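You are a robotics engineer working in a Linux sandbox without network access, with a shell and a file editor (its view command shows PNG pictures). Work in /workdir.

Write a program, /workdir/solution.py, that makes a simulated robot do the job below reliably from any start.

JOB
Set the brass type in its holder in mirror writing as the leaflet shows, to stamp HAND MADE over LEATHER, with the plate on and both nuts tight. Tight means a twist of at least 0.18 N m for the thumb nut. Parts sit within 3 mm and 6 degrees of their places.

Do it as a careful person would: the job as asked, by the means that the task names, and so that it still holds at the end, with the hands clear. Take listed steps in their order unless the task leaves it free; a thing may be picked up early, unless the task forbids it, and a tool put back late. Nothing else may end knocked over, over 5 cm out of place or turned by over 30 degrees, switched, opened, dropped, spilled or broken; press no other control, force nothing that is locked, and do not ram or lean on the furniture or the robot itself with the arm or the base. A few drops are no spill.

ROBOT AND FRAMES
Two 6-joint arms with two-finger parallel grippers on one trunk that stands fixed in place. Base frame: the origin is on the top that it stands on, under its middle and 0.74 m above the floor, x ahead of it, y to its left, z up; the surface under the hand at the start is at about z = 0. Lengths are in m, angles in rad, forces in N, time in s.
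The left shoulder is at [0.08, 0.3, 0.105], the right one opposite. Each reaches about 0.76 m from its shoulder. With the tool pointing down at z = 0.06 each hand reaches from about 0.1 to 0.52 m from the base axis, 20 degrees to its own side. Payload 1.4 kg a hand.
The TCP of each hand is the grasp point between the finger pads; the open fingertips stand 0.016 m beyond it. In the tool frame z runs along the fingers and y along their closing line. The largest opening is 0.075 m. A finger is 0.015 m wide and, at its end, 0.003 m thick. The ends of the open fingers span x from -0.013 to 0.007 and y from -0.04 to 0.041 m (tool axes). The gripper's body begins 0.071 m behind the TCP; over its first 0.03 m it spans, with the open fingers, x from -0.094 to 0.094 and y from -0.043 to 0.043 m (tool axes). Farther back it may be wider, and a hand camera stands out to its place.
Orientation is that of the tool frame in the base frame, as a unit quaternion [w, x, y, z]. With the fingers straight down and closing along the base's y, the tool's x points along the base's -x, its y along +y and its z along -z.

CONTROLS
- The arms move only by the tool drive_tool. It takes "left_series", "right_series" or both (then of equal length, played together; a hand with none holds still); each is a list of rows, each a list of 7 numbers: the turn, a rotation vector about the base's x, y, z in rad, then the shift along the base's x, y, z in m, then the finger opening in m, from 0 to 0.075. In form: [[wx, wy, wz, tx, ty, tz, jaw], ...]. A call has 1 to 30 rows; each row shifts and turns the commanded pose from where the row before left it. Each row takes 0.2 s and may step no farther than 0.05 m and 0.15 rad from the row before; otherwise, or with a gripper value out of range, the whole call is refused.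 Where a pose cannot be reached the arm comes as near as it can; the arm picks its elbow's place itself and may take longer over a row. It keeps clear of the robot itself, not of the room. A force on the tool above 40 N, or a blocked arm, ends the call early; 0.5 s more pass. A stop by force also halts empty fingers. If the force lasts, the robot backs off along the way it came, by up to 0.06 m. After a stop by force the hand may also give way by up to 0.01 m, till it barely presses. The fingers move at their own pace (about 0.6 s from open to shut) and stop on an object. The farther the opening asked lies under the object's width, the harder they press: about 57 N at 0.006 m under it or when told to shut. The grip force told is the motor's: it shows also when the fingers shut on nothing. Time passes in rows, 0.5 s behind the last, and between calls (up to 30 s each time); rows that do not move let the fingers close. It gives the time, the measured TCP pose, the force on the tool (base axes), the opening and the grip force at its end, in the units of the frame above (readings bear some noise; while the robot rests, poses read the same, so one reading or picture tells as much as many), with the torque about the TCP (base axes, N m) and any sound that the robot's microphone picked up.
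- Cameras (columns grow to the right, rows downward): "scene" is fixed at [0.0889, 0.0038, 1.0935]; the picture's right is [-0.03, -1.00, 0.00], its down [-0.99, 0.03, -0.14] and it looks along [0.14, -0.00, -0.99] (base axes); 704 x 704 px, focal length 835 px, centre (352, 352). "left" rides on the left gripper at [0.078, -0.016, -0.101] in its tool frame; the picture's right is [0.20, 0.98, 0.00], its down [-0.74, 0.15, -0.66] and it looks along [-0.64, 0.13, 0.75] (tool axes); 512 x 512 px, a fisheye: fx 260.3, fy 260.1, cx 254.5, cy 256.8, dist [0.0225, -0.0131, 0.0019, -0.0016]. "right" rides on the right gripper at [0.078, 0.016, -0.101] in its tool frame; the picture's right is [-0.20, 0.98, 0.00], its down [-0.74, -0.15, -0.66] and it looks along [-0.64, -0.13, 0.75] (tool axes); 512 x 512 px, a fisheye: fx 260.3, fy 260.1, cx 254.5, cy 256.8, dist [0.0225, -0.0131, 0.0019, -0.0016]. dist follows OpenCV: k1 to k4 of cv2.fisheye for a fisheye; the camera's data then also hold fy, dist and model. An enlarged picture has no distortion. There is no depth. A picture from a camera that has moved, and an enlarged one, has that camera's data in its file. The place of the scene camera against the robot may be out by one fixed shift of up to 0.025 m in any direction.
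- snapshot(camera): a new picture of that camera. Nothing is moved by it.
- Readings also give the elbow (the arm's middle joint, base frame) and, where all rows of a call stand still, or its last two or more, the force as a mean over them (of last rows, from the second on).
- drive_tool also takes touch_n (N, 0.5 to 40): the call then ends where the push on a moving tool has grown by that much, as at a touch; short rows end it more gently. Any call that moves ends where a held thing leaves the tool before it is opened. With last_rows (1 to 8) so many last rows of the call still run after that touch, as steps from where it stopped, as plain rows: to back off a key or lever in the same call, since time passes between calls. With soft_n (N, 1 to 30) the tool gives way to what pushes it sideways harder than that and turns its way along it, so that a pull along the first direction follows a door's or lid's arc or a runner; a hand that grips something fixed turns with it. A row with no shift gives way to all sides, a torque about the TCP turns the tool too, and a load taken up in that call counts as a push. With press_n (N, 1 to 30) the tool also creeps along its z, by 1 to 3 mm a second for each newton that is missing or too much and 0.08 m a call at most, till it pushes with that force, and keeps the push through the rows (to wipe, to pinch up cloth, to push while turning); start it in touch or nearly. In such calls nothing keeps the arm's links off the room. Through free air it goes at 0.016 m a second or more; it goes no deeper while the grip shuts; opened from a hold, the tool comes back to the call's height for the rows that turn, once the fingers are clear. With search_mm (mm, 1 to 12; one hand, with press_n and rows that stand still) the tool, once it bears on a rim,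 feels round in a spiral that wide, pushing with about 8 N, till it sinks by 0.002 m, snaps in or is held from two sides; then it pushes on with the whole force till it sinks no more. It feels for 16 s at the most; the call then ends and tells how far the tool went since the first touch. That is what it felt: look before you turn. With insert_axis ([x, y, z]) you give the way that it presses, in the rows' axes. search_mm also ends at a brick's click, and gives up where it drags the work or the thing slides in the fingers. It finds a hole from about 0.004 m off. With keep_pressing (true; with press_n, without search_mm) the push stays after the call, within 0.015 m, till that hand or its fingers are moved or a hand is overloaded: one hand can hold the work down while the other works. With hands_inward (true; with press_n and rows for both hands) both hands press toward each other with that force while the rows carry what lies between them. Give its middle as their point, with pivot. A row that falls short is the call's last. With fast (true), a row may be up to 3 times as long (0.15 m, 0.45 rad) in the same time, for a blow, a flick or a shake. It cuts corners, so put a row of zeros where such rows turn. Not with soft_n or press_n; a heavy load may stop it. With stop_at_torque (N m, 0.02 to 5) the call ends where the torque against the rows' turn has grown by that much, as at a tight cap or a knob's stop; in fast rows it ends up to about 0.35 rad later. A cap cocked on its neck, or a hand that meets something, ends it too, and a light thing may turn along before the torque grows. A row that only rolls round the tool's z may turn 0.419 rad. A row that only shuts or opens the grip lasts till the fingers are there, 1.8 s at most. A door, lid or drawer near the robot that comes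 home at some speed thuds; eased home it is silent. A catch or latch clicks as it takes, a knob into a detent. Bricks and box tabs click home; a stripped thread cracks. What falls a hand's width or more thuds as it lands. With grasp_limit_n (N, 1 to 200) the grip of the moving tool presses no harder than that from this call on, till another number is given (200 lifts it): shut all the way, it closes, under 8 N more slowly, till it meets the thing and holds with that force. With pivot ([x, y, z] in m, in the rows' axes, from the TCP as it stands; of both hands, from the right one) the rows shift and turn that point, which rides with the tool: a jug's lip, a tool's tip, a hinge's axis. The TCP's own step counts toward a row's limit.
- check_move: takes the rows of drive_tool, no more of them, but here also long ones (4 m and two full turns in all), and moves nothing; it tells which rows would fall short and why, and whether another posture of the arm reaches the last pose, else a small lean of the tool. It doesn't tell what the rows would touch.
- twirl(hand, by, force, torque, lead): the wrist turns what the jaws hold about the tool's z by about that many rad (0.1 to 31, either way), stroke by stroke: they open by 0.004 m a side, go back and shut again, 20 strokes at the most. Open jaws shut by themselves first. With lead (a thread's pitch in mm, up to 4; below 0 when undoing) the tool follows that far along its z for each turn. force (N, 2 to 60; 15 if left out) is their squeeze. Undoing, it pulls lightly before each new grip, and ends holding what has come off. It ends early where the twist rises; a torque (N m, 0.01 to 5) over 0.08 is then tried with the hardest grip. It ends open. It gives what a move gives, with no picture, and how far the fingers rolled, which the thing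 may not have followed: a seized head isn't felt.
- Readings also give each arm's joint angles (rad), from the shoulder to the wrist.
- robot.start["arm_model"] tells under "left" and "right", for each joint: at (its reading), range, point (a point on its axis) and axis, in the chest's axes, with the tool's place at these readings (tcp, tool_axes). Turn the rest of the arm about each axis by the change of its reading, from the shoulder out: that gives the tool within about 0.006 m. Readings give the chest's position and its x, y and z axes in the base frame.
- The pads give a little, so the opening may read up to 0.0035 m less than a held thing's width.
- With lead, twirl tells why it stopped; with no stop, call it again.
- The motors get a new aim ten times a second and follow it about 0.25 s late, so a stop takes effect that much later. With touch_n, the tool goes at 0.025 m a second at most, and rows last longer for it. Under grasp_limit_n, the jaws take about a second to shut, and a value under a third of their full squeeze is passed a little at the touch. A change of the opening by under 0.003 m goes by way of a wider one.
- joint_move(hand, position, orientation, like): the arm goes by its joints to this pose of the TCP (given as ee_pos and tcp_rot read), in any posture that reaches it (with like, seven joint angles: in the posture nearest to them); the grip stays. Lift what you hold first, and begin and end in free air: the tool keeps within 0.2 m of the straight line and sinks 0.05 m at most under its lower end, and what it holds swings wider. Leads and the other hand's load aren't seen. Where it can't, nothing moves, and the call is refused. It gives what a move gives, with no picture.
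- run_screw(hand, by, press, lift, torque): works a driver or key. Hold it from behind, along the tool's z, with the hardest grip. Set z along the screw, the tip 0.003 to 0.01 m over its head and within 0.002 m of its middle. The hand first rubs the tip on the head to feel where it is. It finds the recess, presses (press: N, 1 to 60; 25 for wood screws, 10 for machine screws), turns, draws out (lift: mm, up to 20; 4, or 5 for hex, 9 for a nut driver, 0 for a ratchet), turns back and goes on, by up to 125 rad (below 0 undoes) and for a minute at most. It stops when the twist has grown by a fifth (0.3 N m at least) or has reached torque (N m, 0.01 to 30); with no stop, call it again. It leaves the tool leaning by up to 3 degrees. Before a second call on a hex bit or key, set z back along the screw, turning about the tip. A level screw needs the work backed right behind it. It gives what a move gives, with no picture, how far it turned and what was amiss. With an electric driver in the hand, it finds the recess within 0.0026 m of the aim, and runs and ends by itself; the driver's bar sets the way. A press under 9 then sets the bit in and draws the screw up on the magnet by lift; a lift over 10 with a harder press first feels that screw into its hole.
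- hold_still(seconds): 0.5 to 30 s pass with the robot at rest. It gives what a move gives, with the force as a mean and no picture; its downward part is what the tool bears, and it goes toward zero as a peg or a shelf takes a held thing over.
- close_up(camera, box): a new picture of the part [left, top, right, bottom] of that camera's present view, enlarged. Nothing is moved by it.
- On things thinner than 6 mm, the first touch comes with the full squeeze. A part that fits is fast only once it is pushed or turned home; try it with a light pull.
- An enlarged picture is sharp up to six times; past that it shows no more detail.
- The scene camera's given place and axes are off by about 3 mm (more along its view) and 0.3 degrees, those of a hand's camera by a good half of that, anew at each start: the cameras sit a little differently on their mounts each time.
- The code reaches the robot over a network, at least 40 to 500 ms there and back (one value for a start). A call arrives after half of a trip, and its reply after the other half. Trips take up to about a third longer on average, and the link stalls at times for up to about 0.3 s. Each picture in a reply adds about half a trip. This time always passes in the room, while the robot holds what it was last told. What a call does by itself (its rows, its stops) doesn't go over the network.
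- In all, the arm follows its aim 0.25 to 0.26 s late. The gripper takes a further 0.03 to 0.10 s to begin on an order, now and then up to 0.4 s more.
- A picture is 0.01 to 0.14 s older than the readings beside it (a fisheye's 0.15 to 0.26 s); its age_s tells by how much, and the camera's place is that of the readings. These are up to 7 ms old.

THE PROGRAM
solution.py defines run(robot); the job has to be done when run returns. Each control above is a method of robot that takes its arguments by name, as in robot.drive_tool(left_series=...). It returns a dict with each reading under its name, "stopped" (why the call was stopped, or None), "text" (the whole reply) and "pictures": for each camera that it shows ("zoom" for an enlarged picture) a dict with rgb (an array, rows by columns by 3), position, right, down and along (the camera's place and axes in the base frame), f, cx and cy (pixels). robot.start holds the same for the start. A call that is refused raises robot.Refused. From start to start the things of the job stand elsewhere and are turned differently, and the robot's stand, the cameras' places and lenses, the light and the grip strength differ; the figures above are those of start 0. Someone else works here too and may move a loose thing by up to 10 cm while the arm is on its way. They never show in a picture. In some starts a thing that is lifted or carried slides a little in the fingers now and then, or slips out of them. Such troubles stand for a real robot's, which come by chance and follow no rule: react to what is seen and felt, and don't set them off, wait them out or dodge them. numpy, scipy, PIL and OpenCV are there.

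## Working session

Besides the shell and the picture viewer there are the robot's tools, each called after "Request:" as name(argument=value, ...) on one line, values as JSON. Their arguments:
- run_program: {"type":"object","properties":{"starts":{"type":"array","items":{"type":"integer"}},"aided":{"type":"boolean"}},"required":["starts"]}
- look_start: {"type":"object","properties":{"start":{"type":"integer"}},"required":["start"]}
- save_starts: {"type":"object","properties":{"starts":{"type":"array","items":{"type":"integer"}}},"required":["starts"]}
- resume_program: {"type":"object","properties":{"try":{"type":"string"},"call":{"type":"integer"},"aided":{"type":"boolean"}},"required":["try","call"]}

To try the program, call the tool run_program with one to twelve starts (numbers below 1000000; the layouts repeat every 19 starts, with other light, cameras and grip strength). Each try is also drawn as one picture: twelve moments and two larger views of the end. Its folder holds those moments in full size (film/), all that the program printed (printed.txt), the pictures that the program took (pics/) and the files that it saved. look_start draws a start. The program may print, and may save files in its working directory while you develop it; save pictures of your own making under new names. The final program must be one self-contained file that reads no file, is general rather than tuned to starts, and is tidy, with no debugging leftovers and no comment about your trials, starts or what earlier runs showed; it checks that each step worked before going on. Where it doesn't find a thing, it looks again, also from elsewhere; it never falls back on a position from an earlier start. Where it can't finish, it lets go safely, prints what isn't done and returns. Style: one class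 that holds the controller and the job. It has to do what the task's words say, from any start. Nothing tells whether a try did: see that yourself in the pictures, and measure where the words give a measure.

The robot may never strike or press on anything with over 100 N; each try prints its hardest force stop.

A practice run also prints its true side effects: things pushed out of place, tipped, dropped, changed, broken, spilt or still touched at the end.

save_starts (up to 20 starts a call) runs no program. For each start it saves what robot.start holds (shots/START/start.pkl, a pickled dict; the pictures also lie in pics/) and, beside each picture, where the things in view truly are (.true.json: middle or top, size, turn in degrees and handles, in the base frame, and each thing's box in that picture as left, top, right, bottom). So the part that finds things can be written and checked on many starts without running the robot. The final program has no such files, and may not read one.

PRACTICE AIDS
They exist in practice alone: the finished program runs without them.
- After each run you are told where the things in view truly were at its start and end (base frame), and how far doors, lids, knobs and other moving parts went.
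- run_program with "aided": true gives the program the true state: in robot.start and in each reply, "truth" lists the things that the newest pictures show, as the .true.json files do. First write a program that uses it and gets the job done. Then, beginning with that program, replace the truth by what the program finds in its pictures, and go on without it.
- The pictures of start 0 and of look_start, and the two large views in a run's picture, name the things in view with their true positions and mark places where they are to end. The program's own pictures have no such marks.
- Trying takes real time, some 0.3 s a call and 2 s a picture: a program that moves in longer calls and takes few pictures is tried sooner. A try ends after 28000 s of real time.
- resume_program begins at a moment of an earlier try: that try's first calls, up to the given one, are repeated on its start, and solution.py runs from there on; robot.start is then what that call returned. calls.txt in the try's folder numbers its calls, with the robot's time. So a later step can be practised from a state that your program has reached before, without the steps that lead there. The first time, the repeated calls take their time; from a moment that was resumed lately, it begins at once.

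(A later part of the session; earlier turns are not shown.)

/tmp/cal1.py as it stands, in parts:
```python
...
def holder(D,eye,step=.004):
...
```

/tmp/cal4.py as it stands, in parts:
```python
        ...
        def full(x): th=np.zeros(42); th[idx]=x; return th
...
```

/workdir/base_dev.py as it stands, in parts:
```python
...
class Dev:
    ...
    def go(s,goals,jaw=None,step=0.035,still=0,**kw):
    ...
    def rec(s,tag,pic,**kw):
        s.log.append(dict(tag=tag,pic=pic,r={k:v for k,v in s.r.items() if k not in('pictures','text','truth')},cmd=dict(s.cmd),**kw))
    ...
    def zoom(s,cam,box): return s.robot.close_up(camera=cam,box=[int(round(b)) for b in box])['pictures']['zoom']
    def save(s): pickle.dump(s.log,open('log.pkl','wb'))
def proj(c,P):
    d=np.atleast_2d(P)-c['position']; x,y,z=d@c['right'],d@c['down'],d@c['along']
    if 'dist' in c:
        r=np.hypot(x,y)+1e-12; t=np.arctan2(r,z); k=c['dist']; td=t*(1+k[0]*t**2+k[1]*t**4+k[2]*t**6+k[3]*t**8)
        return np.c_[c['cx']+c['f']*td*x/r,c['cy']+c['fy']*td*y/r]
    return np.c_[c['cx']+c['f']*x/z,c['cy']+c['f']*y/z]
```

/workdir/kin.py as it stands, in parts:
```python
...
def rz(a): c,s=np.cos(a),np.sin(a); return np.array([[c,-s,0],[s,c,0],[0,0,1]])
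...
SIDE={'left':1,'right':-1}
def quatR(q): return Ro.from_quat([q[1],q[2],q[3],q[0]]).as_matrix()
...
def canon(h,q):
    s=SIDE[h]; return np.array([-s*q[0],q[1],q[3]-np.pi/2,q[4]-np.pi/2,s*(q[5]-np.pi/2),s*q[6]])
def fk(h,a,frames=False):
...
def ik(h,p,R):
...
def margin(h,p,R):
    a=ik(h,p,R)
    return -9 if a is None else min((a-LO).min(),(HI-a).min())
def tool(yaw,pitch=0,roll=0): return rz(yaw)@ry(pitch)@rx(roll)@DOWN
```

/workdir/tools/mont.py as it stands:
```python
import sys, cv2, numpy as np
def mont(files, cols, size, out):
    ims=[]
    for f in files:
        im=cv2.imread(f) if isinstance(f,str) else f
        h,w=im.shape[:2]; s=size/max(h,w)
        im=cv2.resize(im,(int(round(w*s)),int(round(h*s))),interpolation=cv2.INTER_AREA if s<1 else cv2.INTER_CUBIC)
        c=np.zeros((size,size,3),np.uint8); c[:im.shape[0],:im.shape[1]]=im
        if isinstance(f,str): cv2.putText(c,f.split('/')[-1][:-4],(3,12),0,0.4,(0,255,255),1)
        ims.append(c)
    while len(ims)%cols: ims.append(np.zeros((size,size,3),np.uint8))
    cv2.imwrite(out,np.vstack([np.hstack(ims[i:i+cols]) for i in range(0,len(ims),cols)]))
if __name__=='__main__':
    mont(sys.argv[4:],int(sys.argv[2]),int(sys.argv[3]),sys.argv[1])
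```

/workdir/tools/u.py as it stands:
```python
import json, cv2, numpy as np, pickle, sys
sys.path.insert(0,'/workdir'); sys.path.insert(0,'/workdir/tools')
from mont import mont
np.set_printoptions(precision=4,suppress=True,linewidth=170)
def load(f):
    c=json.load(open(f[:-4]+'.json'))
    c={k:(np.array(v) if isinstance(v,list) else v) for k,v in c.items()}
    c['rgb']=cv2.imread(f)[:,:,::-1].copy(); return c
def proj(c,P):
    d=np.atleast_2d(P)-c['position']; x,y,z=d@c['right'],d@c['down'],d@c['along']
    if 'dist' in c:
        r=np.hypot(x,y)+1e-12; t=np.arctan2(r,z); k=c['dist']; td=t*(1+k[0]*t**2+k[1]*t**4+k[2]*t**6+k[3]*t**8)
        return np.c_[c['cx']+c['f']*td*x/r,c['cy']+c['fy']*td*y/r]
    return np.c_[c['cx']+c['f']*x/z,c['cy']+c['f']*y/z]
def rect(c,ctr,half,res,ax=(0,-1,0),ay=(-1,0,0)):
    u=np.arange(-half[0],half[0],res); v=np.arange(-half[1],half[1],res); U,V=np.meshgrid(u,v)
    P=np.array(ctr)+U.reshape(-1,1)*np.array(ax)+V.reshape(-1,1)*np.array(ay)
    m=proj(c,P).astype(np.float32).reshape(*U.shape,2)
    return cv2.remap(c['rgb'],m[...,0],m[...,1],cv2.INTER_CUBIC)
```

View /tmp/a.png

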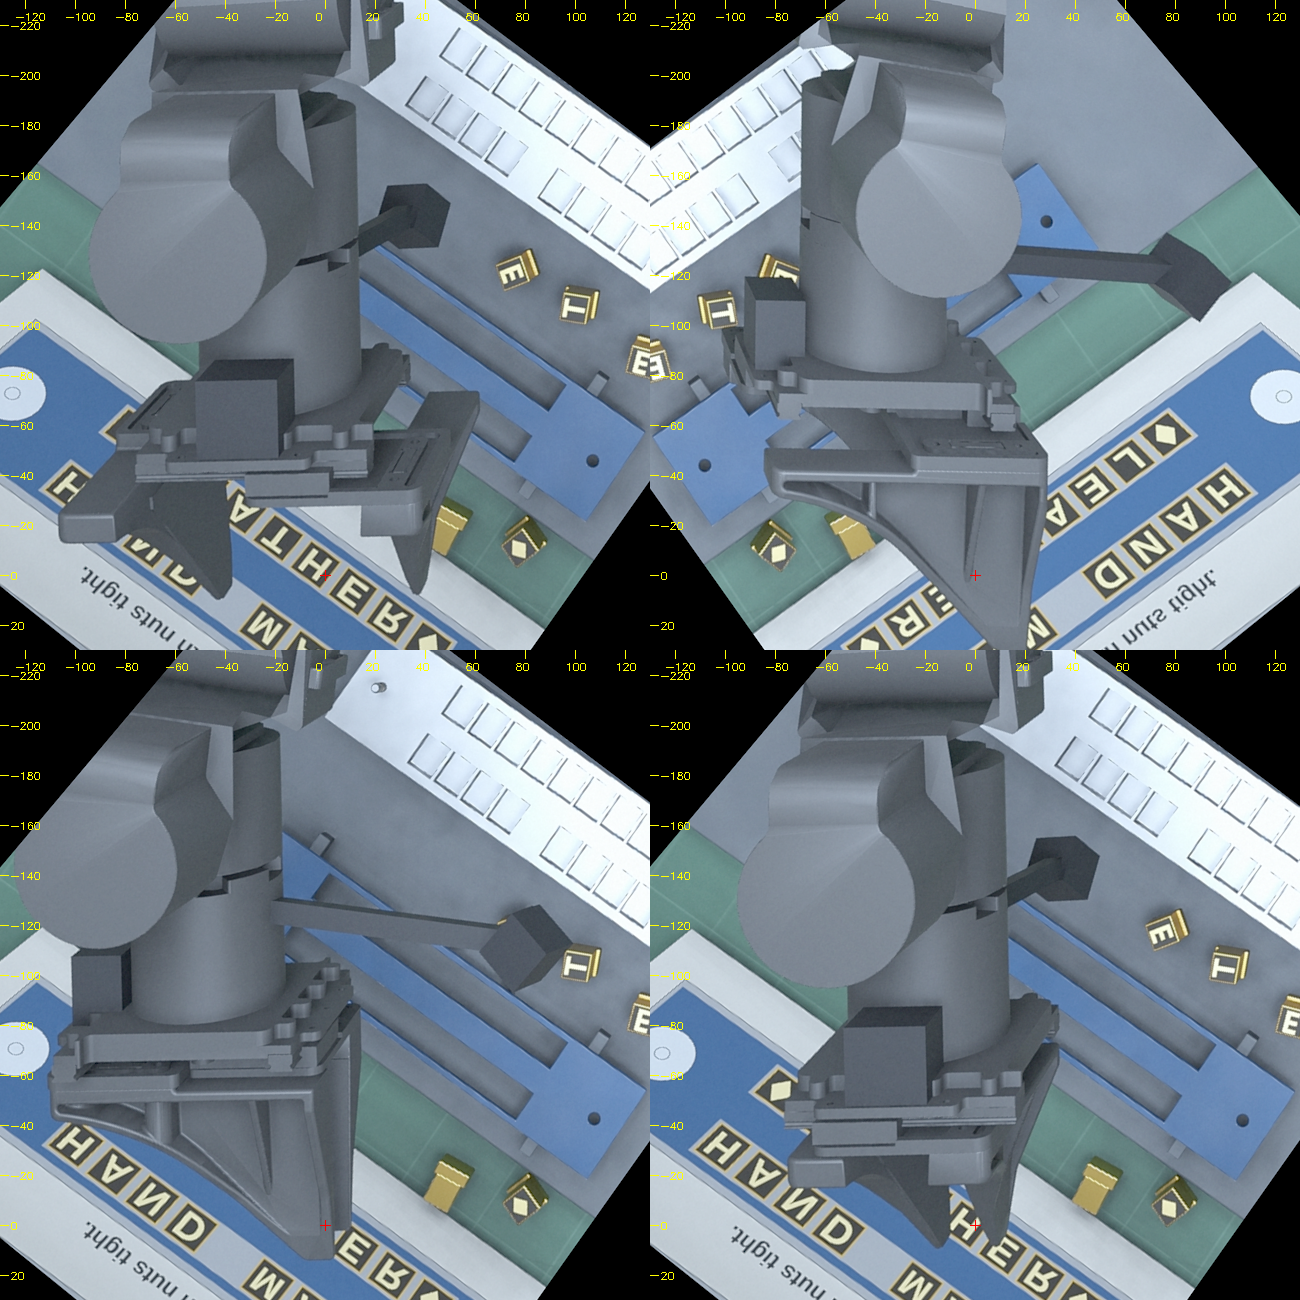

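```bash
cd /workdir; python3 - <<'EOF'
import sys; sys.path.insert(0,'tools')
from u import *
from kin import *
L=pickle.load(open('runs/005_start0/log.pkl','rb'))
F=[e for e in L if e['tag']=='fric']
A=np.array([e['a'] for e in F]); Q=np.array([canon('right',e['r']['right_joint angles']) for e in F])
m=A[:30].mean(0)
for j in (0,1,2,5):
    print(j,'cmd',np.round(1000*(A[:30,j]-m[j])).astype(int)); print(j,'act',np.round(1000*(Q[:30,j]-m[j])).astype(int))
for sl in (slice(0,30),slice(30,60)):
  for j in range(6):
    a,q=A[sl,j],Q[sl,j]; X=np.c_[a[1:]-a.mean(),q[:-1]-a.mean(),np.sign(np.diff(a))*.001,np.ones(29)*.001]; c=np.linalg.lstsq(X,q[1:]-a.mean(),rcond=None)[0]; print(j,c.round(2),(1000*(X@c-q[1:]+a.mean()).std()).round(1),end=' | ')
  print()
mont([e['pic']['rgb'][:,:,::-1] for e in L if e['tag'] in('part','nut')],4,390,'/tmp/a.png')
EOF
```

```text
0 cmd [  2   1   7  -6   1   3  -2   1 -12  -5  -4  -9  -3   9  -4   9 -10   6 -13   5  -5   8   6   9  -4 -13   9  -2   8   8]
0 act [  2   7   9  -5  -1   0  -5  -3 -10  -8  -6  -6  -3   7   0  11  -6   6  -6   2  -1   7   4   7  -3 -10   7   0   4   6]
1 cmd [ -7   4 -13  -4  -4  -4   8  -6   6 -10  -9   9   9  -3   4  10  10   8   4  -1  -3  -8   0  -5   8  -5 -11  10  -1   6]
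1 act [-6 -6 -7 -7 -6 -6  0 -2  0 -4 -9  1  3 -2 -2  7 10  7  5 -2 -2 -6 -4 -6  5 -2 -7  5  0  0]
2 cmd [-11   1   6 -11  12  -9  11  -3   7  -1 -10  -3   0   6   5 -12   9  -6   3  10  11  -9  -5   1 -11 -10   9   7  -4   4]
2 act [ -9   0   1  -6   8 -11   8  -7   0  -4  -6  -4  -2   5   5 -11   5  -6  -2  10  10  -6  -4  -4  -7 -11   0   3   1   3]
5 cmd [  9 -13   0   3   3  -5  -5   2 -11 -11   4  10  11   6   5  10  -7  10 -12 -11  -7   1   2  -9   7   4  -2   8  -8   5]
5 act [  8 -13  -4   5   5   1   0   5  -4  -4   5  12  10   6   3   6  -4   8  -9  -9  -7   0   5  -9  10   3   0   8  -6   6]
0 [ 0.83  0.15 -0.56  0.02] 2.1 | 1 [ 0.64  0.28 -0.97 -1.16] 2.0 | 2 [ 0.77  0.06 -0.43 -1.58] 2.5 | 3 [0.84 0.26 0.81 3.18] 2.2 | 4 [0.69 0.25 0.09 1.66] 2.1 | 5 [0.78 0.05 0.29 1.24] 2.4 | 
0 [ 0.8   0.09 -0.64 -0.65] 1.5 | 1 [ 0.57  0.42 -0.87  0.09] 2.6 | 2 [ 0.71  0.37  1.78 -0.06] 5.5 | 3 [0.83 0.29 0.02 0.45] 4.0 | 4 [ 0.67  0.18 -0.22  1.83] 1.5 | 5 [ 0.89  0.01 -0.94  2.44] 2.2 | 
```

View /tmp/a.png

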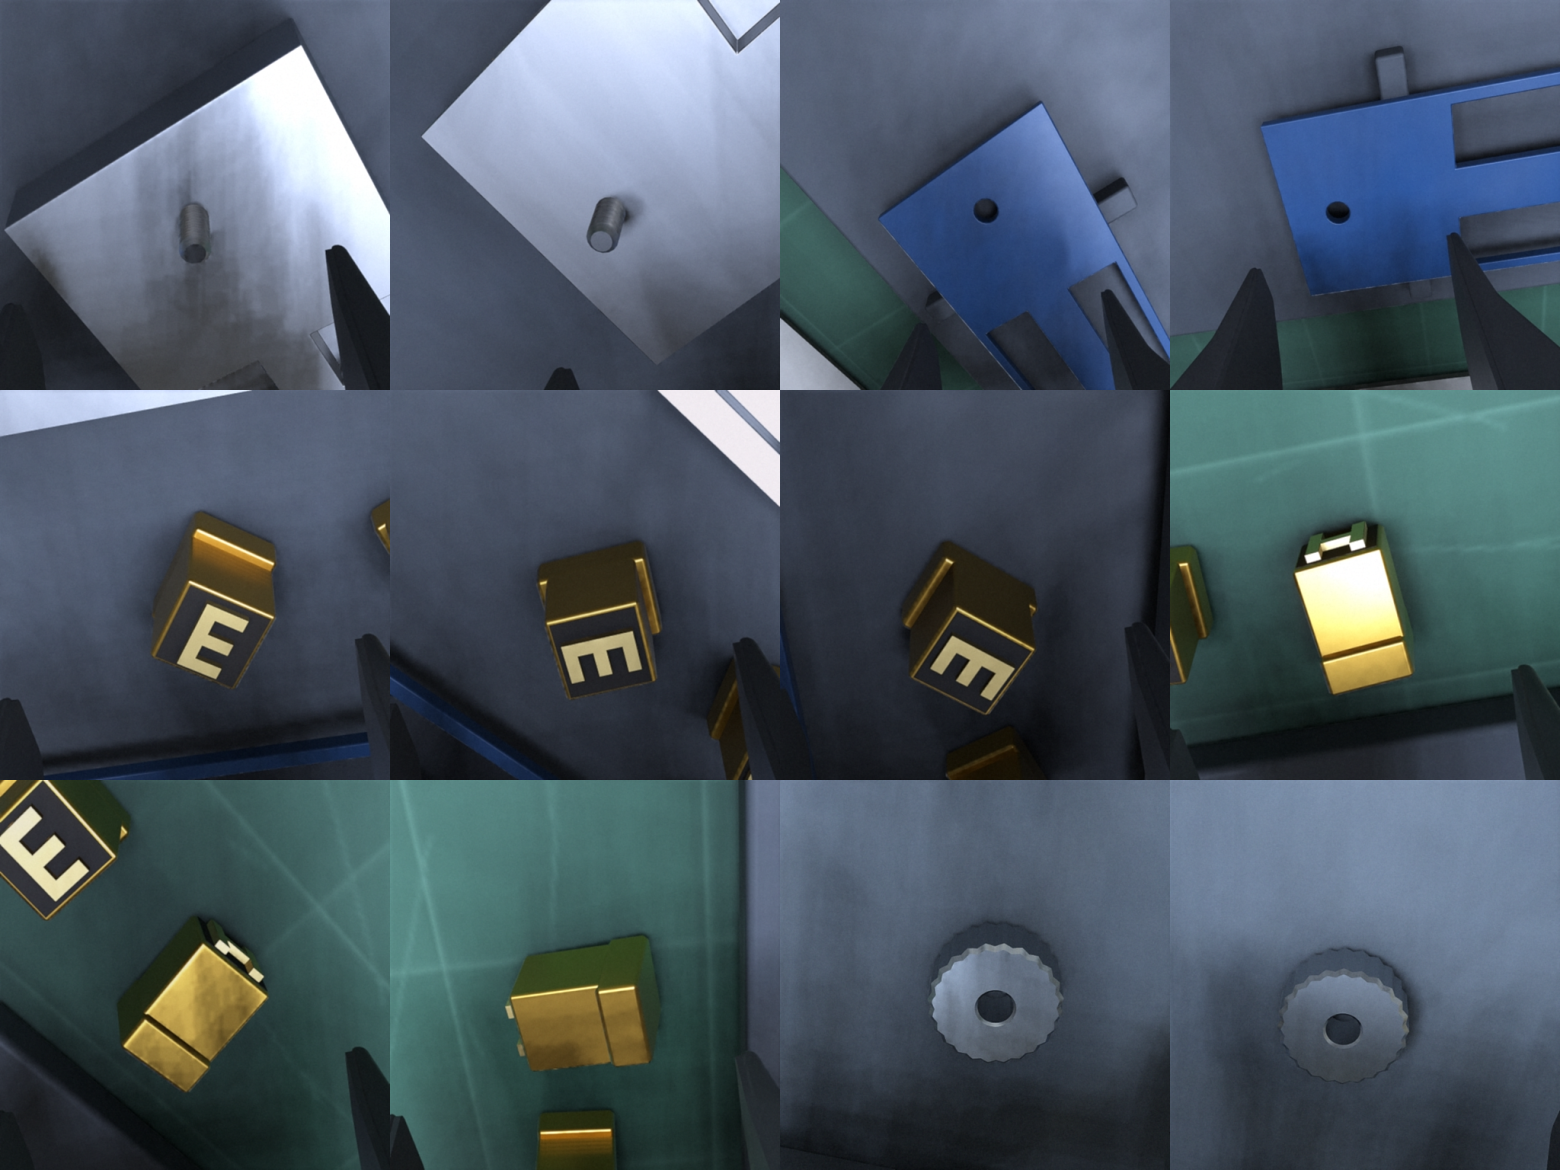

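```bash
cd /workdir
python3 - <<'EOF'
import sys; sys.path.insert(0,'tools')
from u import *
from kin import *
L=pickle.load(open('runs/005_start0/log.pkl','rb'))
ims=[]
for e in L:
    if e['tag']=='letter':
        t=e['t']; R=rz(np.radians(t['yaw'])); c=np.array(t['centre'])+[-.006,-.010,.012+.008]
        r=rect(e['pic'],c,(.02,.02),.00015,R[:,0],-R[:,1])[:,:,::-1].copy(); cv2.putText(r,t['name'][:9]+str(t['tilt']),(3,12),0,.5,(0,255,255)); ims.append(r)
ims+=[e['pic']['rgb'][:,:,::-1] for e in L if e['tag'] in('extra',)]
mont(ims,5,300,'/tmp/a.png')
EOF
```

```text
(no output)
```

View /tmp/a.png

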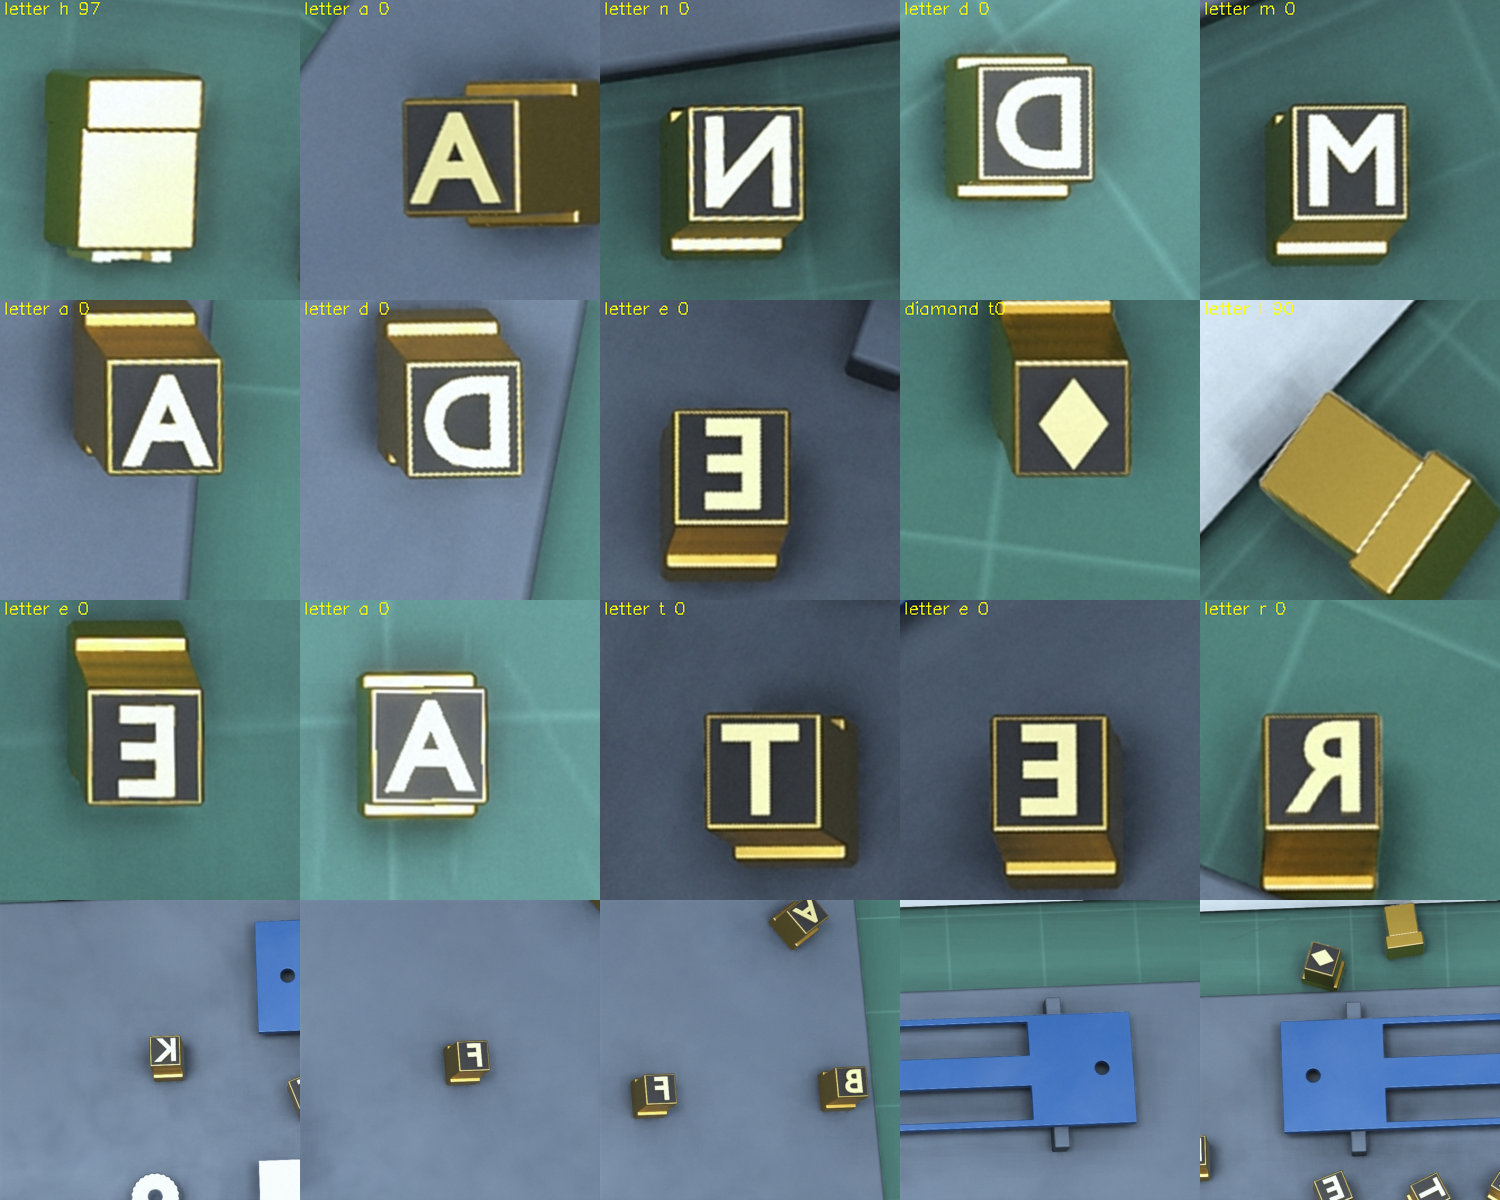

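```bash
cd /workdir; python3 - <<'EOF'
import sys; sys.path.insert(0,'tools')
from u import *
from kin import *
L=pickle.load(open('runs/005_start0/log.pkl','rb'))
ims=[]
T=[e for e in L if e['tag']=='tips']
for e in (T[0],T[2]):
    c=e['pic']; p=np.array(e['r']['right_ee_pos']); R=quatR(e['r']['right_tcp_rot']); print(e['r']['right_grip_width'])
    r=rect(c,p+0.007*R[:,0],(0.05,0.05),0.0002,R[:,1],-R[:,2]); r=(255*(r/255.)**0.45).astype(np.uint8)[:,:,::-1].copy()
    for k in range(-4,5):
        cv2.line(r,(250+k*50,0),(250+k*50,8),(0,0,255),1); cv2.putText(r,str(k*10),(240+k*50,20),0,.35,(0,0,255))
        cv2.line(r,(0,250+k*50),(8,250+k*50),(0,0,255),1); cv2.putText(r,str(-k*10),(10,254+k*50),0,.35,(0,0,255))
    ims.append(r)
e=[e for e in L if e['tag']=='nut'][0]; ims.append(e['pic']['rgb'][160:400,155:395,::-1])
mont(ims,3,500,'/tmp/a.png')
EOF
```

```text
0.0749
0.0194
```

View /tmp/a.png

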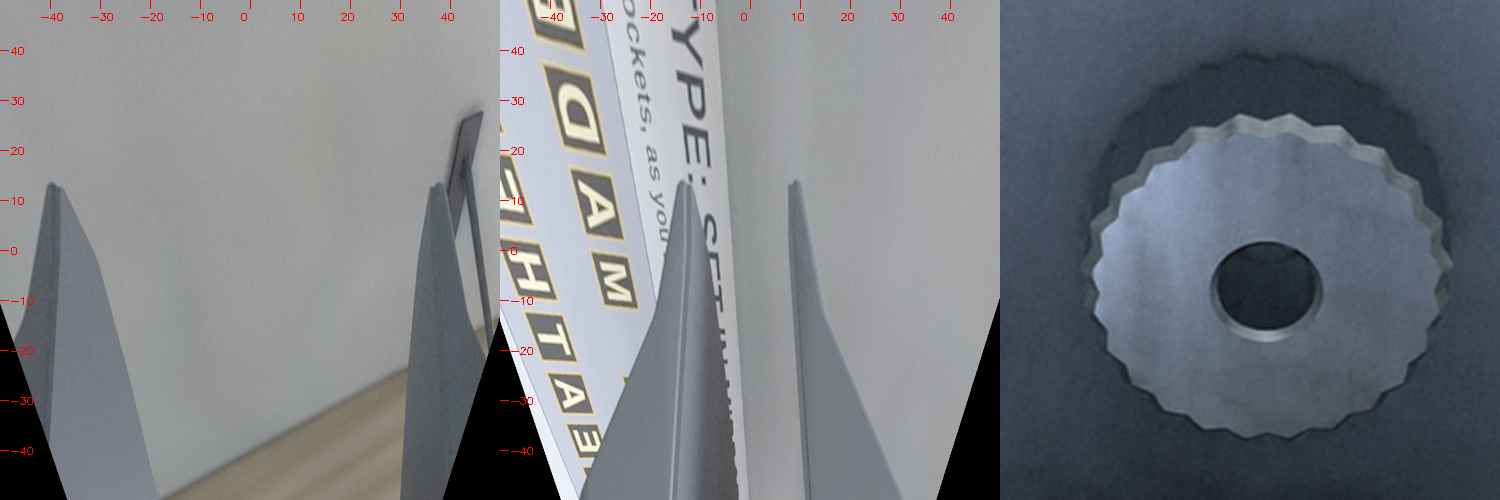

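```bash
mkdir -p /workdir/src; cd /workdir/src; cat > a_geom.py <<'EOF'
# ---------------------------------------------------------------- frames and solids

UP = np.array([0.0, 0.0, 1.0])
DOWN = np.diag([-1.0, 1.0, -1.0])       # the tool with its fingers straight down


def turn(vector):
    return cv2.Rodrigues(np.asarray(vector, float))[0]


def turn_of(R):
    return Rotation.from_matrix(R).as_rotvec()


def rx(a):
    c, s = math.cos(a), math.sin(a)
    return np.array([[1, 0, 0], [0, c, -s], [0, s, c]])


def ry(a):
    c, s = math.cos(a), math.sin(a)
    return np.array([[c, 0, s], [0, 1, 0], [-s, 0, c]])


def rz(a):
    c, s = math.cos(a), math.sin(a)
    return np.array([[c, -s, 0], [s, c, 0], [0, 0, 1]])


def pose(R=np.eye(3), p=(0, 0, 0)):
    T = np.eye(4)
    T[:3, :3], T[:3, 3] = R, p
    return T


def shift(x=0.0, y=0.0, z=0.0):
    return pose(p=(x, y, z))


def inv(T):
    return pose(T[:3, :3].T, -T[:3, :3].T @ T[:3, 3])


def apply(T, points):
    return np.asarray(points) @ T[:3, :3].T + T[:3, 3]


def twist(x):
    """The pose for a small shift and turn, six numbers."""
    return pose(turn(x[3:]), x[:3])


def twist_of(T):
    return np.r_[T[:3, 3], turn_of(T[:3, :3])]


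def adjoint(T):
    """Carries a twist given in the frame T out into the frame that T is given in."""
    R, A = T[:3, :3], np.zeros((6, 6))
    A[:3, :3] = A[3:, 3:] = R
    A[:3, 3:] = np.cross(T[:3, 3], R.T).T
    return A


def spread(metres, degrees):
    """The covariance of a twist from its standard deviations."""
    return np.diag(np.r_[np.broadcast_to(metres, 3), np.radians(np.broadcast_to(degrees, 3))] ** 2)


def unit(v):
    return v / (np.linalg.norm(v, axis=-1, keepdims=True) + 1e-12)


def apart(A, B):
    return float(np.linalg.norm(A[:3, 3] - B[:3, 3]))


def angle(a, b):
    return math.acos(np.clip(np.dot(a, b), -1, 1))


def swing(a, b):
    """The least turn that takes the direction a to b."""
    return turn(unit(np.cross(a, b)) * angle(a, b))


def hull(corners):
    """A convex solid, as the rows (normal, offset) of its faces."""
    return np.unique(ConvexHull(np.asarray(corners, float)).equations.round(7), axis=0)


def box_corners(x, y, z):
    return np.array(list(itertools.product(x, y, z)), float)


def box(x, y, z):
    return np.c_[np.r_[-np.eye(3), np.eye(3)], [x[0], y[0], z[0], -x[1], -y[1], -z[1]]]


def ring(radius, n=24, centre=(0, 0)):
    a = np.arange(n) * 2 * np.pi / n
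    return np.c_[radius * np.cos(a), radius * np.sin(a)] + centre


def rectangle(half, centre=(0, 0)):
    return np.array([(-1, -1), (1, -1), (1, 1), (-1, 1)]) * half + centre


def at_height(outline, z):
    return np.c_[outline, np.full(len(outline), z)]


def cylinder(radius, z, centre=(0, 0)):
    return hull(np.vstack([at_height(ring(radius, 12, centre), h) for h in z]))


def placed(T, solids, grow=0.0):
    """The solids, given in the frame T, in the outer frame."""
    back = inv(T)
    return [s @ back - [0, 0, 0, grow] for s in solids]


def distance(solids, points):
    """How far each point is from the nearest solid (below zero inside one)."""
    least = np.full(np.shape(points)[:-1], np.inf)
    for s in solids:
        least = np.minimum(least, (points @ s[:, :3].T + s[:, 3]).max(-1))
    return least


def hidden(solids, points, eye):
    """Which points have one of the solids between them and the eye."""
    out = np.zeros(len(points), bool)
    for s in solids:
        a = points @ s[:, :3].T + s[:, 3]
        b = s[:, :3] @ eye + s[:, 3] - a
        t = -a / np.where(abs(b) < 1e-12, 1e-12, b)
        out |= np.where(b < 0, t, 0).max(1) < np.where(b >= 0, t, 1).min(1)
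    return out
EOF
cat > c_vision.py <<'EOF'
# ---------------------------------------------------------------- fitting models to pictures
# Poses in this section are given in the camera's frame.

def view_of(picture):
    u, _, vt = np.linalg.svd(np.c_[picture["right"], picture["down"], picture["along"]])
    rgb = np.asarray(picture["rgb"])
    return Record(rgb=rgb, smooth=cv2.GaussianBlur(rgb.astype(np.float32), (0, 0), 0.7), size=rgb.shape[0],
                  read=pose(u @ vt, picture["position"]), dist=picture.get("dist"),
                  focal=np.array([picture["f"], picture.get("fy", picture["f"])]),
                  centre=np.array([picture["cx"], picture["cy"]]) - 0.5)


def pixels(view, points):
    xy, z = points[..., :2], points[..., 2:]
    if view.dist is None:
        return view.centre + view.focal * xy / np.maximum(z, 1e-3)
    r = np.linalg.norm(xy, axis=-1, keepdims=True) + 1e-12
    t = np.arctan2(r, z)
    bent = t * np.polyval([*view.dist[::-1], 1], np.minimum(t, 1.3) ** 2)
    return view.centre + view.focal * xy * bent / r


def in_view(view, uv, border=4):
    inside = ((uv > border) & (uv < view.size - border)).all(-1)
    return inside if view.dist is None else inside & (np.linalg.norm(uv - view.centre, axis=-1) < 280)


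def pixel_size(view, point):
    """The width of a pixel at this point, in metres."""
    return (point[2] if view.dist is None else np.linalg.norm(point)) / view.focal[0]


def sample(image, uv):
    uv = uv.astype(np.float32)
    return cv2.remap(image, uv[..., 0], uv[..., 1], cv2.INTER_LINEAR, borderMode=cv2.BORDER_REPLICATE)


def flatten(view, plane, low, high, cell):
    """The picture laid out on a plane's x (columns) and y (rows), and which cells it shows."""
    x, y = np.meshgrid(np.arange(low[0], high[0], cell), np.arange(low[1], high[1], cell))
    uv = pixels(view, apply(plane, np.dstack([x, y, 0 * x])))
    blur = 0.4 * cell / pixel_size(view, apply(plane, [x.mean(), y.mean(), 0]))
    image = cv2.GaussianBlur(view.smooth, (0, 0), blur) if blur > 0.6 else view.smooth
    return sample(image, uv), in_view(view, uv, 1)


def edge_points(lines, step):
    """Points along the lines, with their directions and the number of the line that each is on."""
    points, along, owner = [], [], []
    for k, line in enumerate(lines):
        steps = np.diff(line, axis=0)
        ends = np.cumsum(np.linalg.norm(steps, axis=1))
        n = max(1, round(ends[-1] / step))
        s = (np.arange(n) + 0.5) / n * ends[-1]
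        i = np.searchsorted(ends, s)
        along.append(unit(steps[i]))
        points.append(line[i + 1] - along[-1] * (ends[i] - s)[:, None])
        owner.append(np.full(n, k))
    return np.vstack(points), np.vstack(along), np.concatenate(owner)


def model(lines, solids, step, sunk=(), openings=()):
    """Edges to look for. Sunk edges show only through one of the openings, outlines at z = 0."""
    points, along, owner = edge_points(list(lines) + list(sunk), step)
    shafts = [hull(np.r_[at_height(o, -1.0), at_height(o, 1.0)]) for o in openings]
    which = np.full(len(points), -1)
    if shafts:
        which = np.where(owner >= len(lines), np.argmin([distance([s], points) for s in shafts], axis=0), -1)
    return Record(points=points, along=along, solids=solids, shafts=shafts, shaft_of=which, line_of=owner,
                  cores=placed(np.eye(4), solids, -0.0003))


def seen_edges(shape, T, blockers=()):
    """The model's edge points that face the camera, and their directions, in the model's frame."""
    eye, points = inv(T)[:3, 3], shape.points
    seen = ~hidden(shape.cores, points, eye)
    for k, shaft in enumerate(shape.shafts):
        sunk = shape.shaft_of == k
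        p = points[sunk]
        seen[sunk] = distance([shaft], p + (eye - p) * p[:, 2:] / (p[:, 2:] - eye[2])) < -0.0003
    seen[seen] = ~hidden(blockers, apply(T, points[seen]), np.zeros(3))
    return points[seen], shape.along[seen]


def edge_maps(image, shown):
    """For eight directions, how clearly an edge runs that way at each cell (0 to 1)."""
    root = np.sqrt(image + 10)
    gx, gy = (cv2.Sobel(root, cv2.CV_32F, *d) / 4 for d in ((1, 0), (0, 1)))
    xx, xy, yy = (gx * gx).sum(2), (gx * gy).sum(2), (gy * gy).sum(2)
    shown = cv2.erode(shown.astype(np.uint8), np.ones((3, 3)))
    maps = []
    for a in np.arange(8) * np.pi / 8:
        lead = np.maximum(math.cos(2 * a) * (yy - xx) - 2 * math.sin(2 * a) * xy, 0)
        maps.append(cv2.GaussianBlur(shown * (lead / (xx + yy + 0.12)) ** 2, (0, 0), 0.8))
    return np.array(maps, np.float32)


def search(view, shape, poses, plane, reach, cell, blockers=(), keep=4, most=120):
    """Slides each pose over the plane, by up to reach; gives the best few as (score, pose)."""
    back = inv(plane)
    eye = back[:3, 3]

    def drop(p):
        return (p + (eye - p) * p[:, 2:] / (p[:, 2:] - eye[2]))[:, :2]

    drawn = []
    for T in poses:
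        points, along = seen_edges(shape, T, blockers)
        pick = np.flatnonzero(in_view(view, pixels(view, apply(T, points))))
        if len(pick) >= 12:
            pick = pick[np.linspace(0, len(pick) - 1, min(most, len(pick))).astype(int)]
            p = drop(apply(back @ T, points[pick]))
            d = drop(apply(back @ T, points[pick] + 1e-4 * along[pick])) - p
            drawn.append((T, p, np.round(np.arctan2(d[:, 1], d[:, 0]) * 8 / np.pi).astype(int) % 8))
    if not drawn:
        return []
    n = int(reach / cell)
    spots = np.vstack([p for _, p, _ in drawn])
    low, high = spots.min(0) - n * cell, spots.max(0) + (n + 2) * cell
    if (high - low).max() > 1500 * cell:
        return []
    windows = sliding_window_view(edge_maps(*flatten(view, plane, low, high, cell)), (2 * n + 1,) * 2, (1, 2))
    found = []
    for T, p, direction in drawn:
        i = np.round((p - low) / cell).astype(int) - n
        scores = windows[direction, i[:, 1], i[:, 0]].mean(0)
        row, column = np.unravel_index(scores.argmax(), scores.shape)
        found.append((float(scores[row, column]), plane @ shift((column - n) * cell, (row - n) * cell) @ back @ T))
    best = []
    for score, T in sorted(found, key=lambda f: -f[0]):
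        if len(best) < keep and all(abs(apply(T, shape.points[::9]) - apply(B, shape.points[::9])).max() > 5 * cell
                                    for _, B in best):
            best.append((score, T))
    return best


def measure_edges(view, T, points, along, width):
    """How far the nearest clear edge lies from each point (m), its weight, and how a twist moves the point."""
    uv = pixels(view, apply(T, points))
    inside = in_view(view, uv)
    uv, points, along = uv[inside], points[inside], along[inside]
    if not len(uv):
        return np.zeros(0), np.zeros(0), np.zeros((0, 6))
    slope = np.stack([pixels(view, apply(T, points + 1e-6 * e)) - uv for e in np.eye(3)], 2) * 1e6
    tangent = unit(np.einsum("nij,nj->ni", slope, along))
    normal = tangent[:, ::-1] * [-1, 1]
    pull = np.einsum("ni,nij->nj", normal, slope)
    size = pixel_size(view, apply(T, points.mean(0)))
    sigma = max(width / size, 1.0)
    step = max(0.5, sigma / 5)
    s = np.arange(-14, 15) * step
    line = uv[:, None] + s[:, None] * normal[:, None]
    profile = sum(sample(view.smooth, line + k * step * tangent[:, None]) for k in (-3, -1, 1, 3)) / 4
    rise = np.linalg.norm(profile[:, 2:] - profile[:, :-2], axis=2)
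    strength = rise[:, 1:-1] / np.sqrt(profile[:, 2:-2].max(2) + 10)
    peak = (rise[:, 1:-1] >= rise[:, :-2]) & (rise[:, 1:-1] > rise[:, 2:])
    clear = peak * strength ** 2 / (strength ** 2 + 0.5 ** 2)
    k, n = (clear * np.exp(-0.5 * (s[2:-2] / sigma) ** 2)).argmax(1), np.arange(len(uv))
    a, b, c = rise[n, k], rise[n, k + 1], rise[n, k + 2]
    offset = s[k + 2] + step * np.clip(0.5 * (a - c) / np.minimum(a - 2 * b + c, -1e-6), -1, 1)
    return offset * size, clear[n, k], np.c_[pull, np.cross(points, pull)] * size


def refine(views, shape, T, prior, width, blockers=(), expected=None):
    """Draws the model on to the edges in views that share one camera pose.

    prior is the covariance of the pose round expected. Gives the pose, its covariance
    and the share of the model's edges that were found.
    """
    expected = T if expected is None else expected
    size = min(pixel_size(v, T[:3, 3]) for v in views)
    fine, stiffness = max(size, 0.00018), np.linalg.inv(prior)
    widths = np.geomspace(max(width, fine), fine, 5)
    fit = Record(pose=T, cov=prior, share=0.0, count=0)
    for w in [widths[0], *widths, fine]:
        points, along = seen_edges(shape, T, blockers)
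        offset, weight, J = map(np.concatenate, zip(*(measure_edges(v, T, points, along, w) for v in views)))
        if len(offset) < 12:
            return Record(pose=T, cov=prior, share=0.0, count=0)
        x, away = np.zeros(6), twist_of(inv(T) @ expected)
        for _ in range(4):
            trust = weight / (1 + ((offset - J @ x) / (0.7 * w)) ** 2) ** 2 / w ** 2
            information = J.T @ (J * trust[:, None]) + stiffness
            x = np.linalg.solve(information, J.T @ (trust * offset) + stiffness @ away)
        T = T @ twist(x)
        found = (abs(offset - J @ x) < 1.2 * fine) * np.minimum(weight / 0.3, 1)
        fit = Record(pose=T, cov=np.linalg.inv(information), share=float(found.mean()), count=len(offset))
    return fit
EOF
cat > head.py <<'EOF'
import itertools
import math
from types import SimpleNamespace as Record

import cv2
import numpy as np
from numpy.lib.stride_tricks import sliding_window_view
from scipy.spatial import ConvexHull
from scipy.spatial.transform import Rotation


EOF
cat > /workdir/tools/lib.py <<'EOF'
import os; os.environ['OMP_NUM_THREADS']='1'; os.environ['OPENBLAS_NUM_THREADS']='1'
import glob, sys, pickle, json, time
sys.path.insert(0,'/workdir/tools')
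from mont import mont
from u import load
for _f in ['/workdir/src/head.py']+sorted(glob.glob('/workdir/src/[a-z]_*.py')): exec(compile(open(_f).read(),_f,'exec'))
def quatR(q): return Rotation.from_quat([q[1],q[2],q[3],q[0]]).as_matrix()
def draw(view,shape,T,blockers=(),size=400,pad=1.3,im=None,col=(0,255,0)):
    P,_=seen_edges(shape,T,blockers); uv=pixels(view,apply(T,P)); ok=in_view(view,uv)
    if ok.any(): uv=uv[ok]
    c=(uv.min(0)+uv.max(0))/2; h=max((uv.max(0)-uv.min(0)).max()/2*pad,10); s=size/(2*h)
    M=np.array([[s,0,size/2-s*c[0]],[0,s,size/2-s*c[1]]]); im=cv2.warpAffine(np.ascontiguousarray(view.rgb[:,:,::-1]),M,(size,size),flags=cv2.INTER_CUBIC)
    im=(255*(im/255.)**0.75).astype(np.uint8)
    for p in uv@M[:,:2].T+M[:,2]: cv2.circle(im,tuple(np.round(p*8).astype(int)),7,(0,0,255),-1,cv2.LINE_AA,3)
    return im
def label(im,t): cv2.putText(im,str(t),(3,im.shape[0]-6),0,.45,(0,255,255),1); return im
def closed(o,z): return at_height(np.r_[o,o[:1]],z)
EOF
cd /workdir; cat > /tmp/p1.py <<'EOF'
import sys; sys.path.insert(0,'/workdir/tools')
from lib import *
def sides(half,z,trim=0.0008):
    r=at_height(rectangle(half),z); return [np.array([a+unit(b-a)*trim,b-unit(b-a)*trim]) for a,b in zip(r,np.roll(r,-1,0))]
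def posts(half,z): return [np.array([[*c,z[0]+.0008],[*c,z[1]-.0008]]) for c in rectangle(half)]
D0=dict(fx=8,fy=10,bx=7.8,by=7.8,z0=-12.5,z1=-5.5,z2=11,dk=7.2)
def piece(D,step=.001):
    d=Record(**{k:v/1000 for k,v in D.items()}); f=(d.fx,d.fy); b=(d.bx,d.by)
    lines=sides(f,d.z0)+sides(f,d.z1)[0::2]+posts(f,(d.z0,d.z1))+posts(b,(d.z1,d.z2))+sides(b,d.z2)+sides((d.dk,d.dk),d.z2)+sides(b,d.z1)[0::2]
    return model(lines,[box((-d.fx,d.fx),(-d.fy,d.fy),(d.z0,d.z1)),box((-d.bx,d.bx),(-d.by,d.by),(d.z0,d.z2))],step)
if __name__=='__main__':
    L=pickle.load(open('runs/005_start0/log.pkl','rb')); S=piece(D0); ims=[]; out=[]
    for e in [e for e in L if e['tag']=='part'][4:]:
        v=view_of(e['pic']); C=inv(v.read); t0=time.time()
        P=np.array(e['P']); base=[np.eye(3)] if P[2]>.02 else [rx(np.radians(97))]
        poses=[C@pose(rz(a)@B,P) for B in base for a in np.radians(np.arange(0,360,6))]
        r=search(v,S,poses,C@pose(p=P),.015,.0004); t1=time.time()
        F=[refine([v],S,T,spread(.005,5),.0008) for _,T in r]; f=max(F,key=lambda f:f.share)
        print([round(s,2) for s,_ in r],[round(x.share,2) for x in F],round(t1-t0,2),round(time.time()-t1,2)); ims.append(draw(v,S,f.pose,size=500)); out.append((e['pic'],f.pose))
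    mont(ims,3,500,'/tmp/a.png'); pickle.dump(out,open('/tmp/p1.pkl','wb'))
EOF
python3 /tmp/p1.py
```

```text
[0.72, 0.71, 0.56, 0.55] [0.83, 0.83, 0.76, 0.76] 0.07 0.08
[0.71, 0.71, 0.56, 0.56] [0.95, 0.95, 0.78, 0.78] 0.06 0.06
[0.65, 0.65, 0.52, 0.52] [0.86, 0.86, 0.72, 0.72] 0.06 0.08
[0.7, 0.62, 0.52, 0.46] [0.79, 0.55, 0.59, 0.62] 0.07 0.08
[0.68, 0.46, 0.42, 0.41] [0.73, 0.57, 0.56, 0.57] 0.07 0.08
[0.66, 0.44, 0.41, 0.39] [0.9, 0.8, 0.63, 0.46] 0.07 0.08
```

View /tmp/a.png

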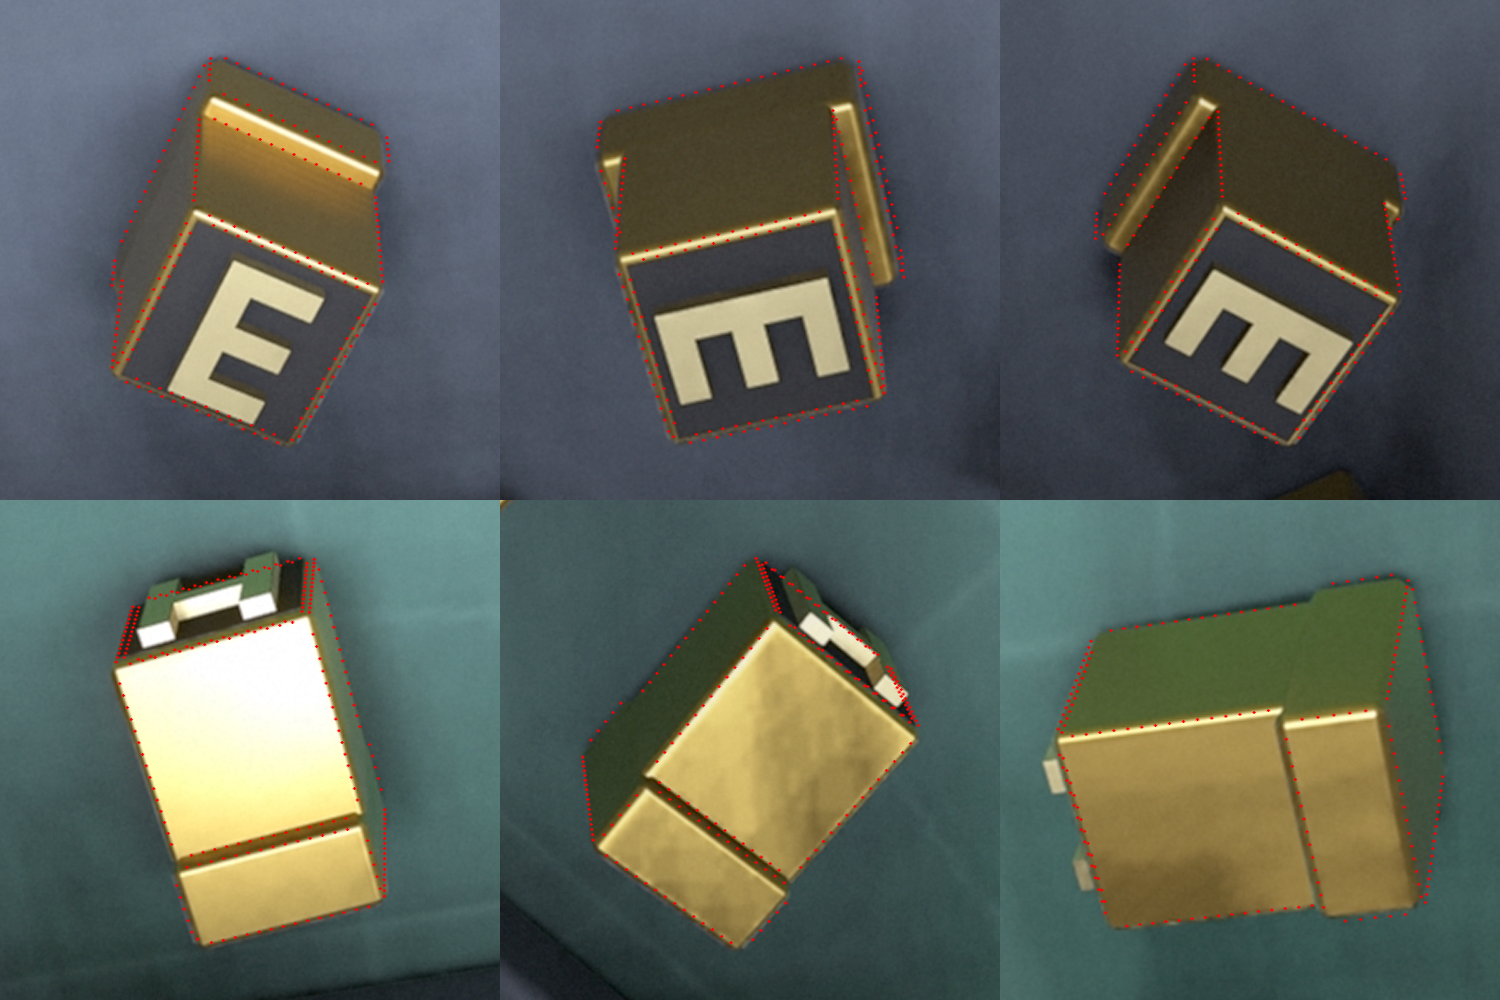

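```bash
cd /workdir
cat > e3.py <<'EOF'
def run(robot):
    d=Dev(robot); TR=robot.start['truth']
    def jgo(h,p,R,jaw=None):
        a0=ik(h,*d.cmd[h]); a1=ik(h,np.array(p),R); k=max(1,int(np.ceil(np.abs(a1-a0).max()/0.8)))
        for i in range(1,k+1): d.go({h:fk(h,a0+(a1-a0)*i/k)},jaw=jaw)
    def zh(h,P,w):
        p,R=d.pose(h); sg=SIDE[h]
        c=dict(robot.start['pictures'][h]); p0=np.array(robot.start[h+'_ee_pos']); R0=quatR(robot.start[h+'_tcp_rot'])
        u=proj(c,p0+R0@R.T@(np.array(P)-p))[0]; u=np.clip(u,w/2,512-w/2); return d.zoom(h,[u[0]-w/2,u[1]-w/2,u[0]+w/2,u[1]+w/2])
    H=np.array(TR[0]['centre']); items=[(t['name'],np.array(t['centre']),t['yaw']) for t in TR[1:] if t['tilt']==0]
    items+=[('k',H+[.082,.185,0],-90),('f',H+[.03,-.235,0],-90),('b',H+[.02,-.34,0],-90),('plate',H+[.135,.11,0],0),('plate',H+[.135,-.11,0],0),('plate',H+[.135,0,0],0),('holder',H+[0,.11,0],0),('holder',H+[0,-.11,0],0),('holder',H,0)]
    for h in SIDE:
        sg=SIDE[h]; o='left' if h=='right' else 'right'
        jgo(o,(0.15,-sg*.55,0.12),tool(-sg*1.0))
        for name,P,yaw in sorted(items,key=lambda i:i[1][1]):
            if P[1]*sg<0: continue
            az=np.arctan2(P[1]-sg*.3,P[0]-.06)
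            for roll in (-.9,.9):
                for lean in np.arange(0,.8,.1):
                    R=rz(az)@ry(-lean)@rz(roll)@DOWN; p=P-0.05*R[:,2]-0.02*R[:,0]; p[2]=max(p[2],.08)
                    if margin(h,p,R)>.05: break
                else: continue
                if p[0]>.49: continue
                jgo(h,p,R,0.075); d.rec('part',zh(h,P,200 if name in('plate','holder') else 100),P=P,name=name,yaw=yaw,hand=h)
    d.save()
EOF
cat kin.py base_dev.py e3.py > solution.py
```

```text
(no output)
```

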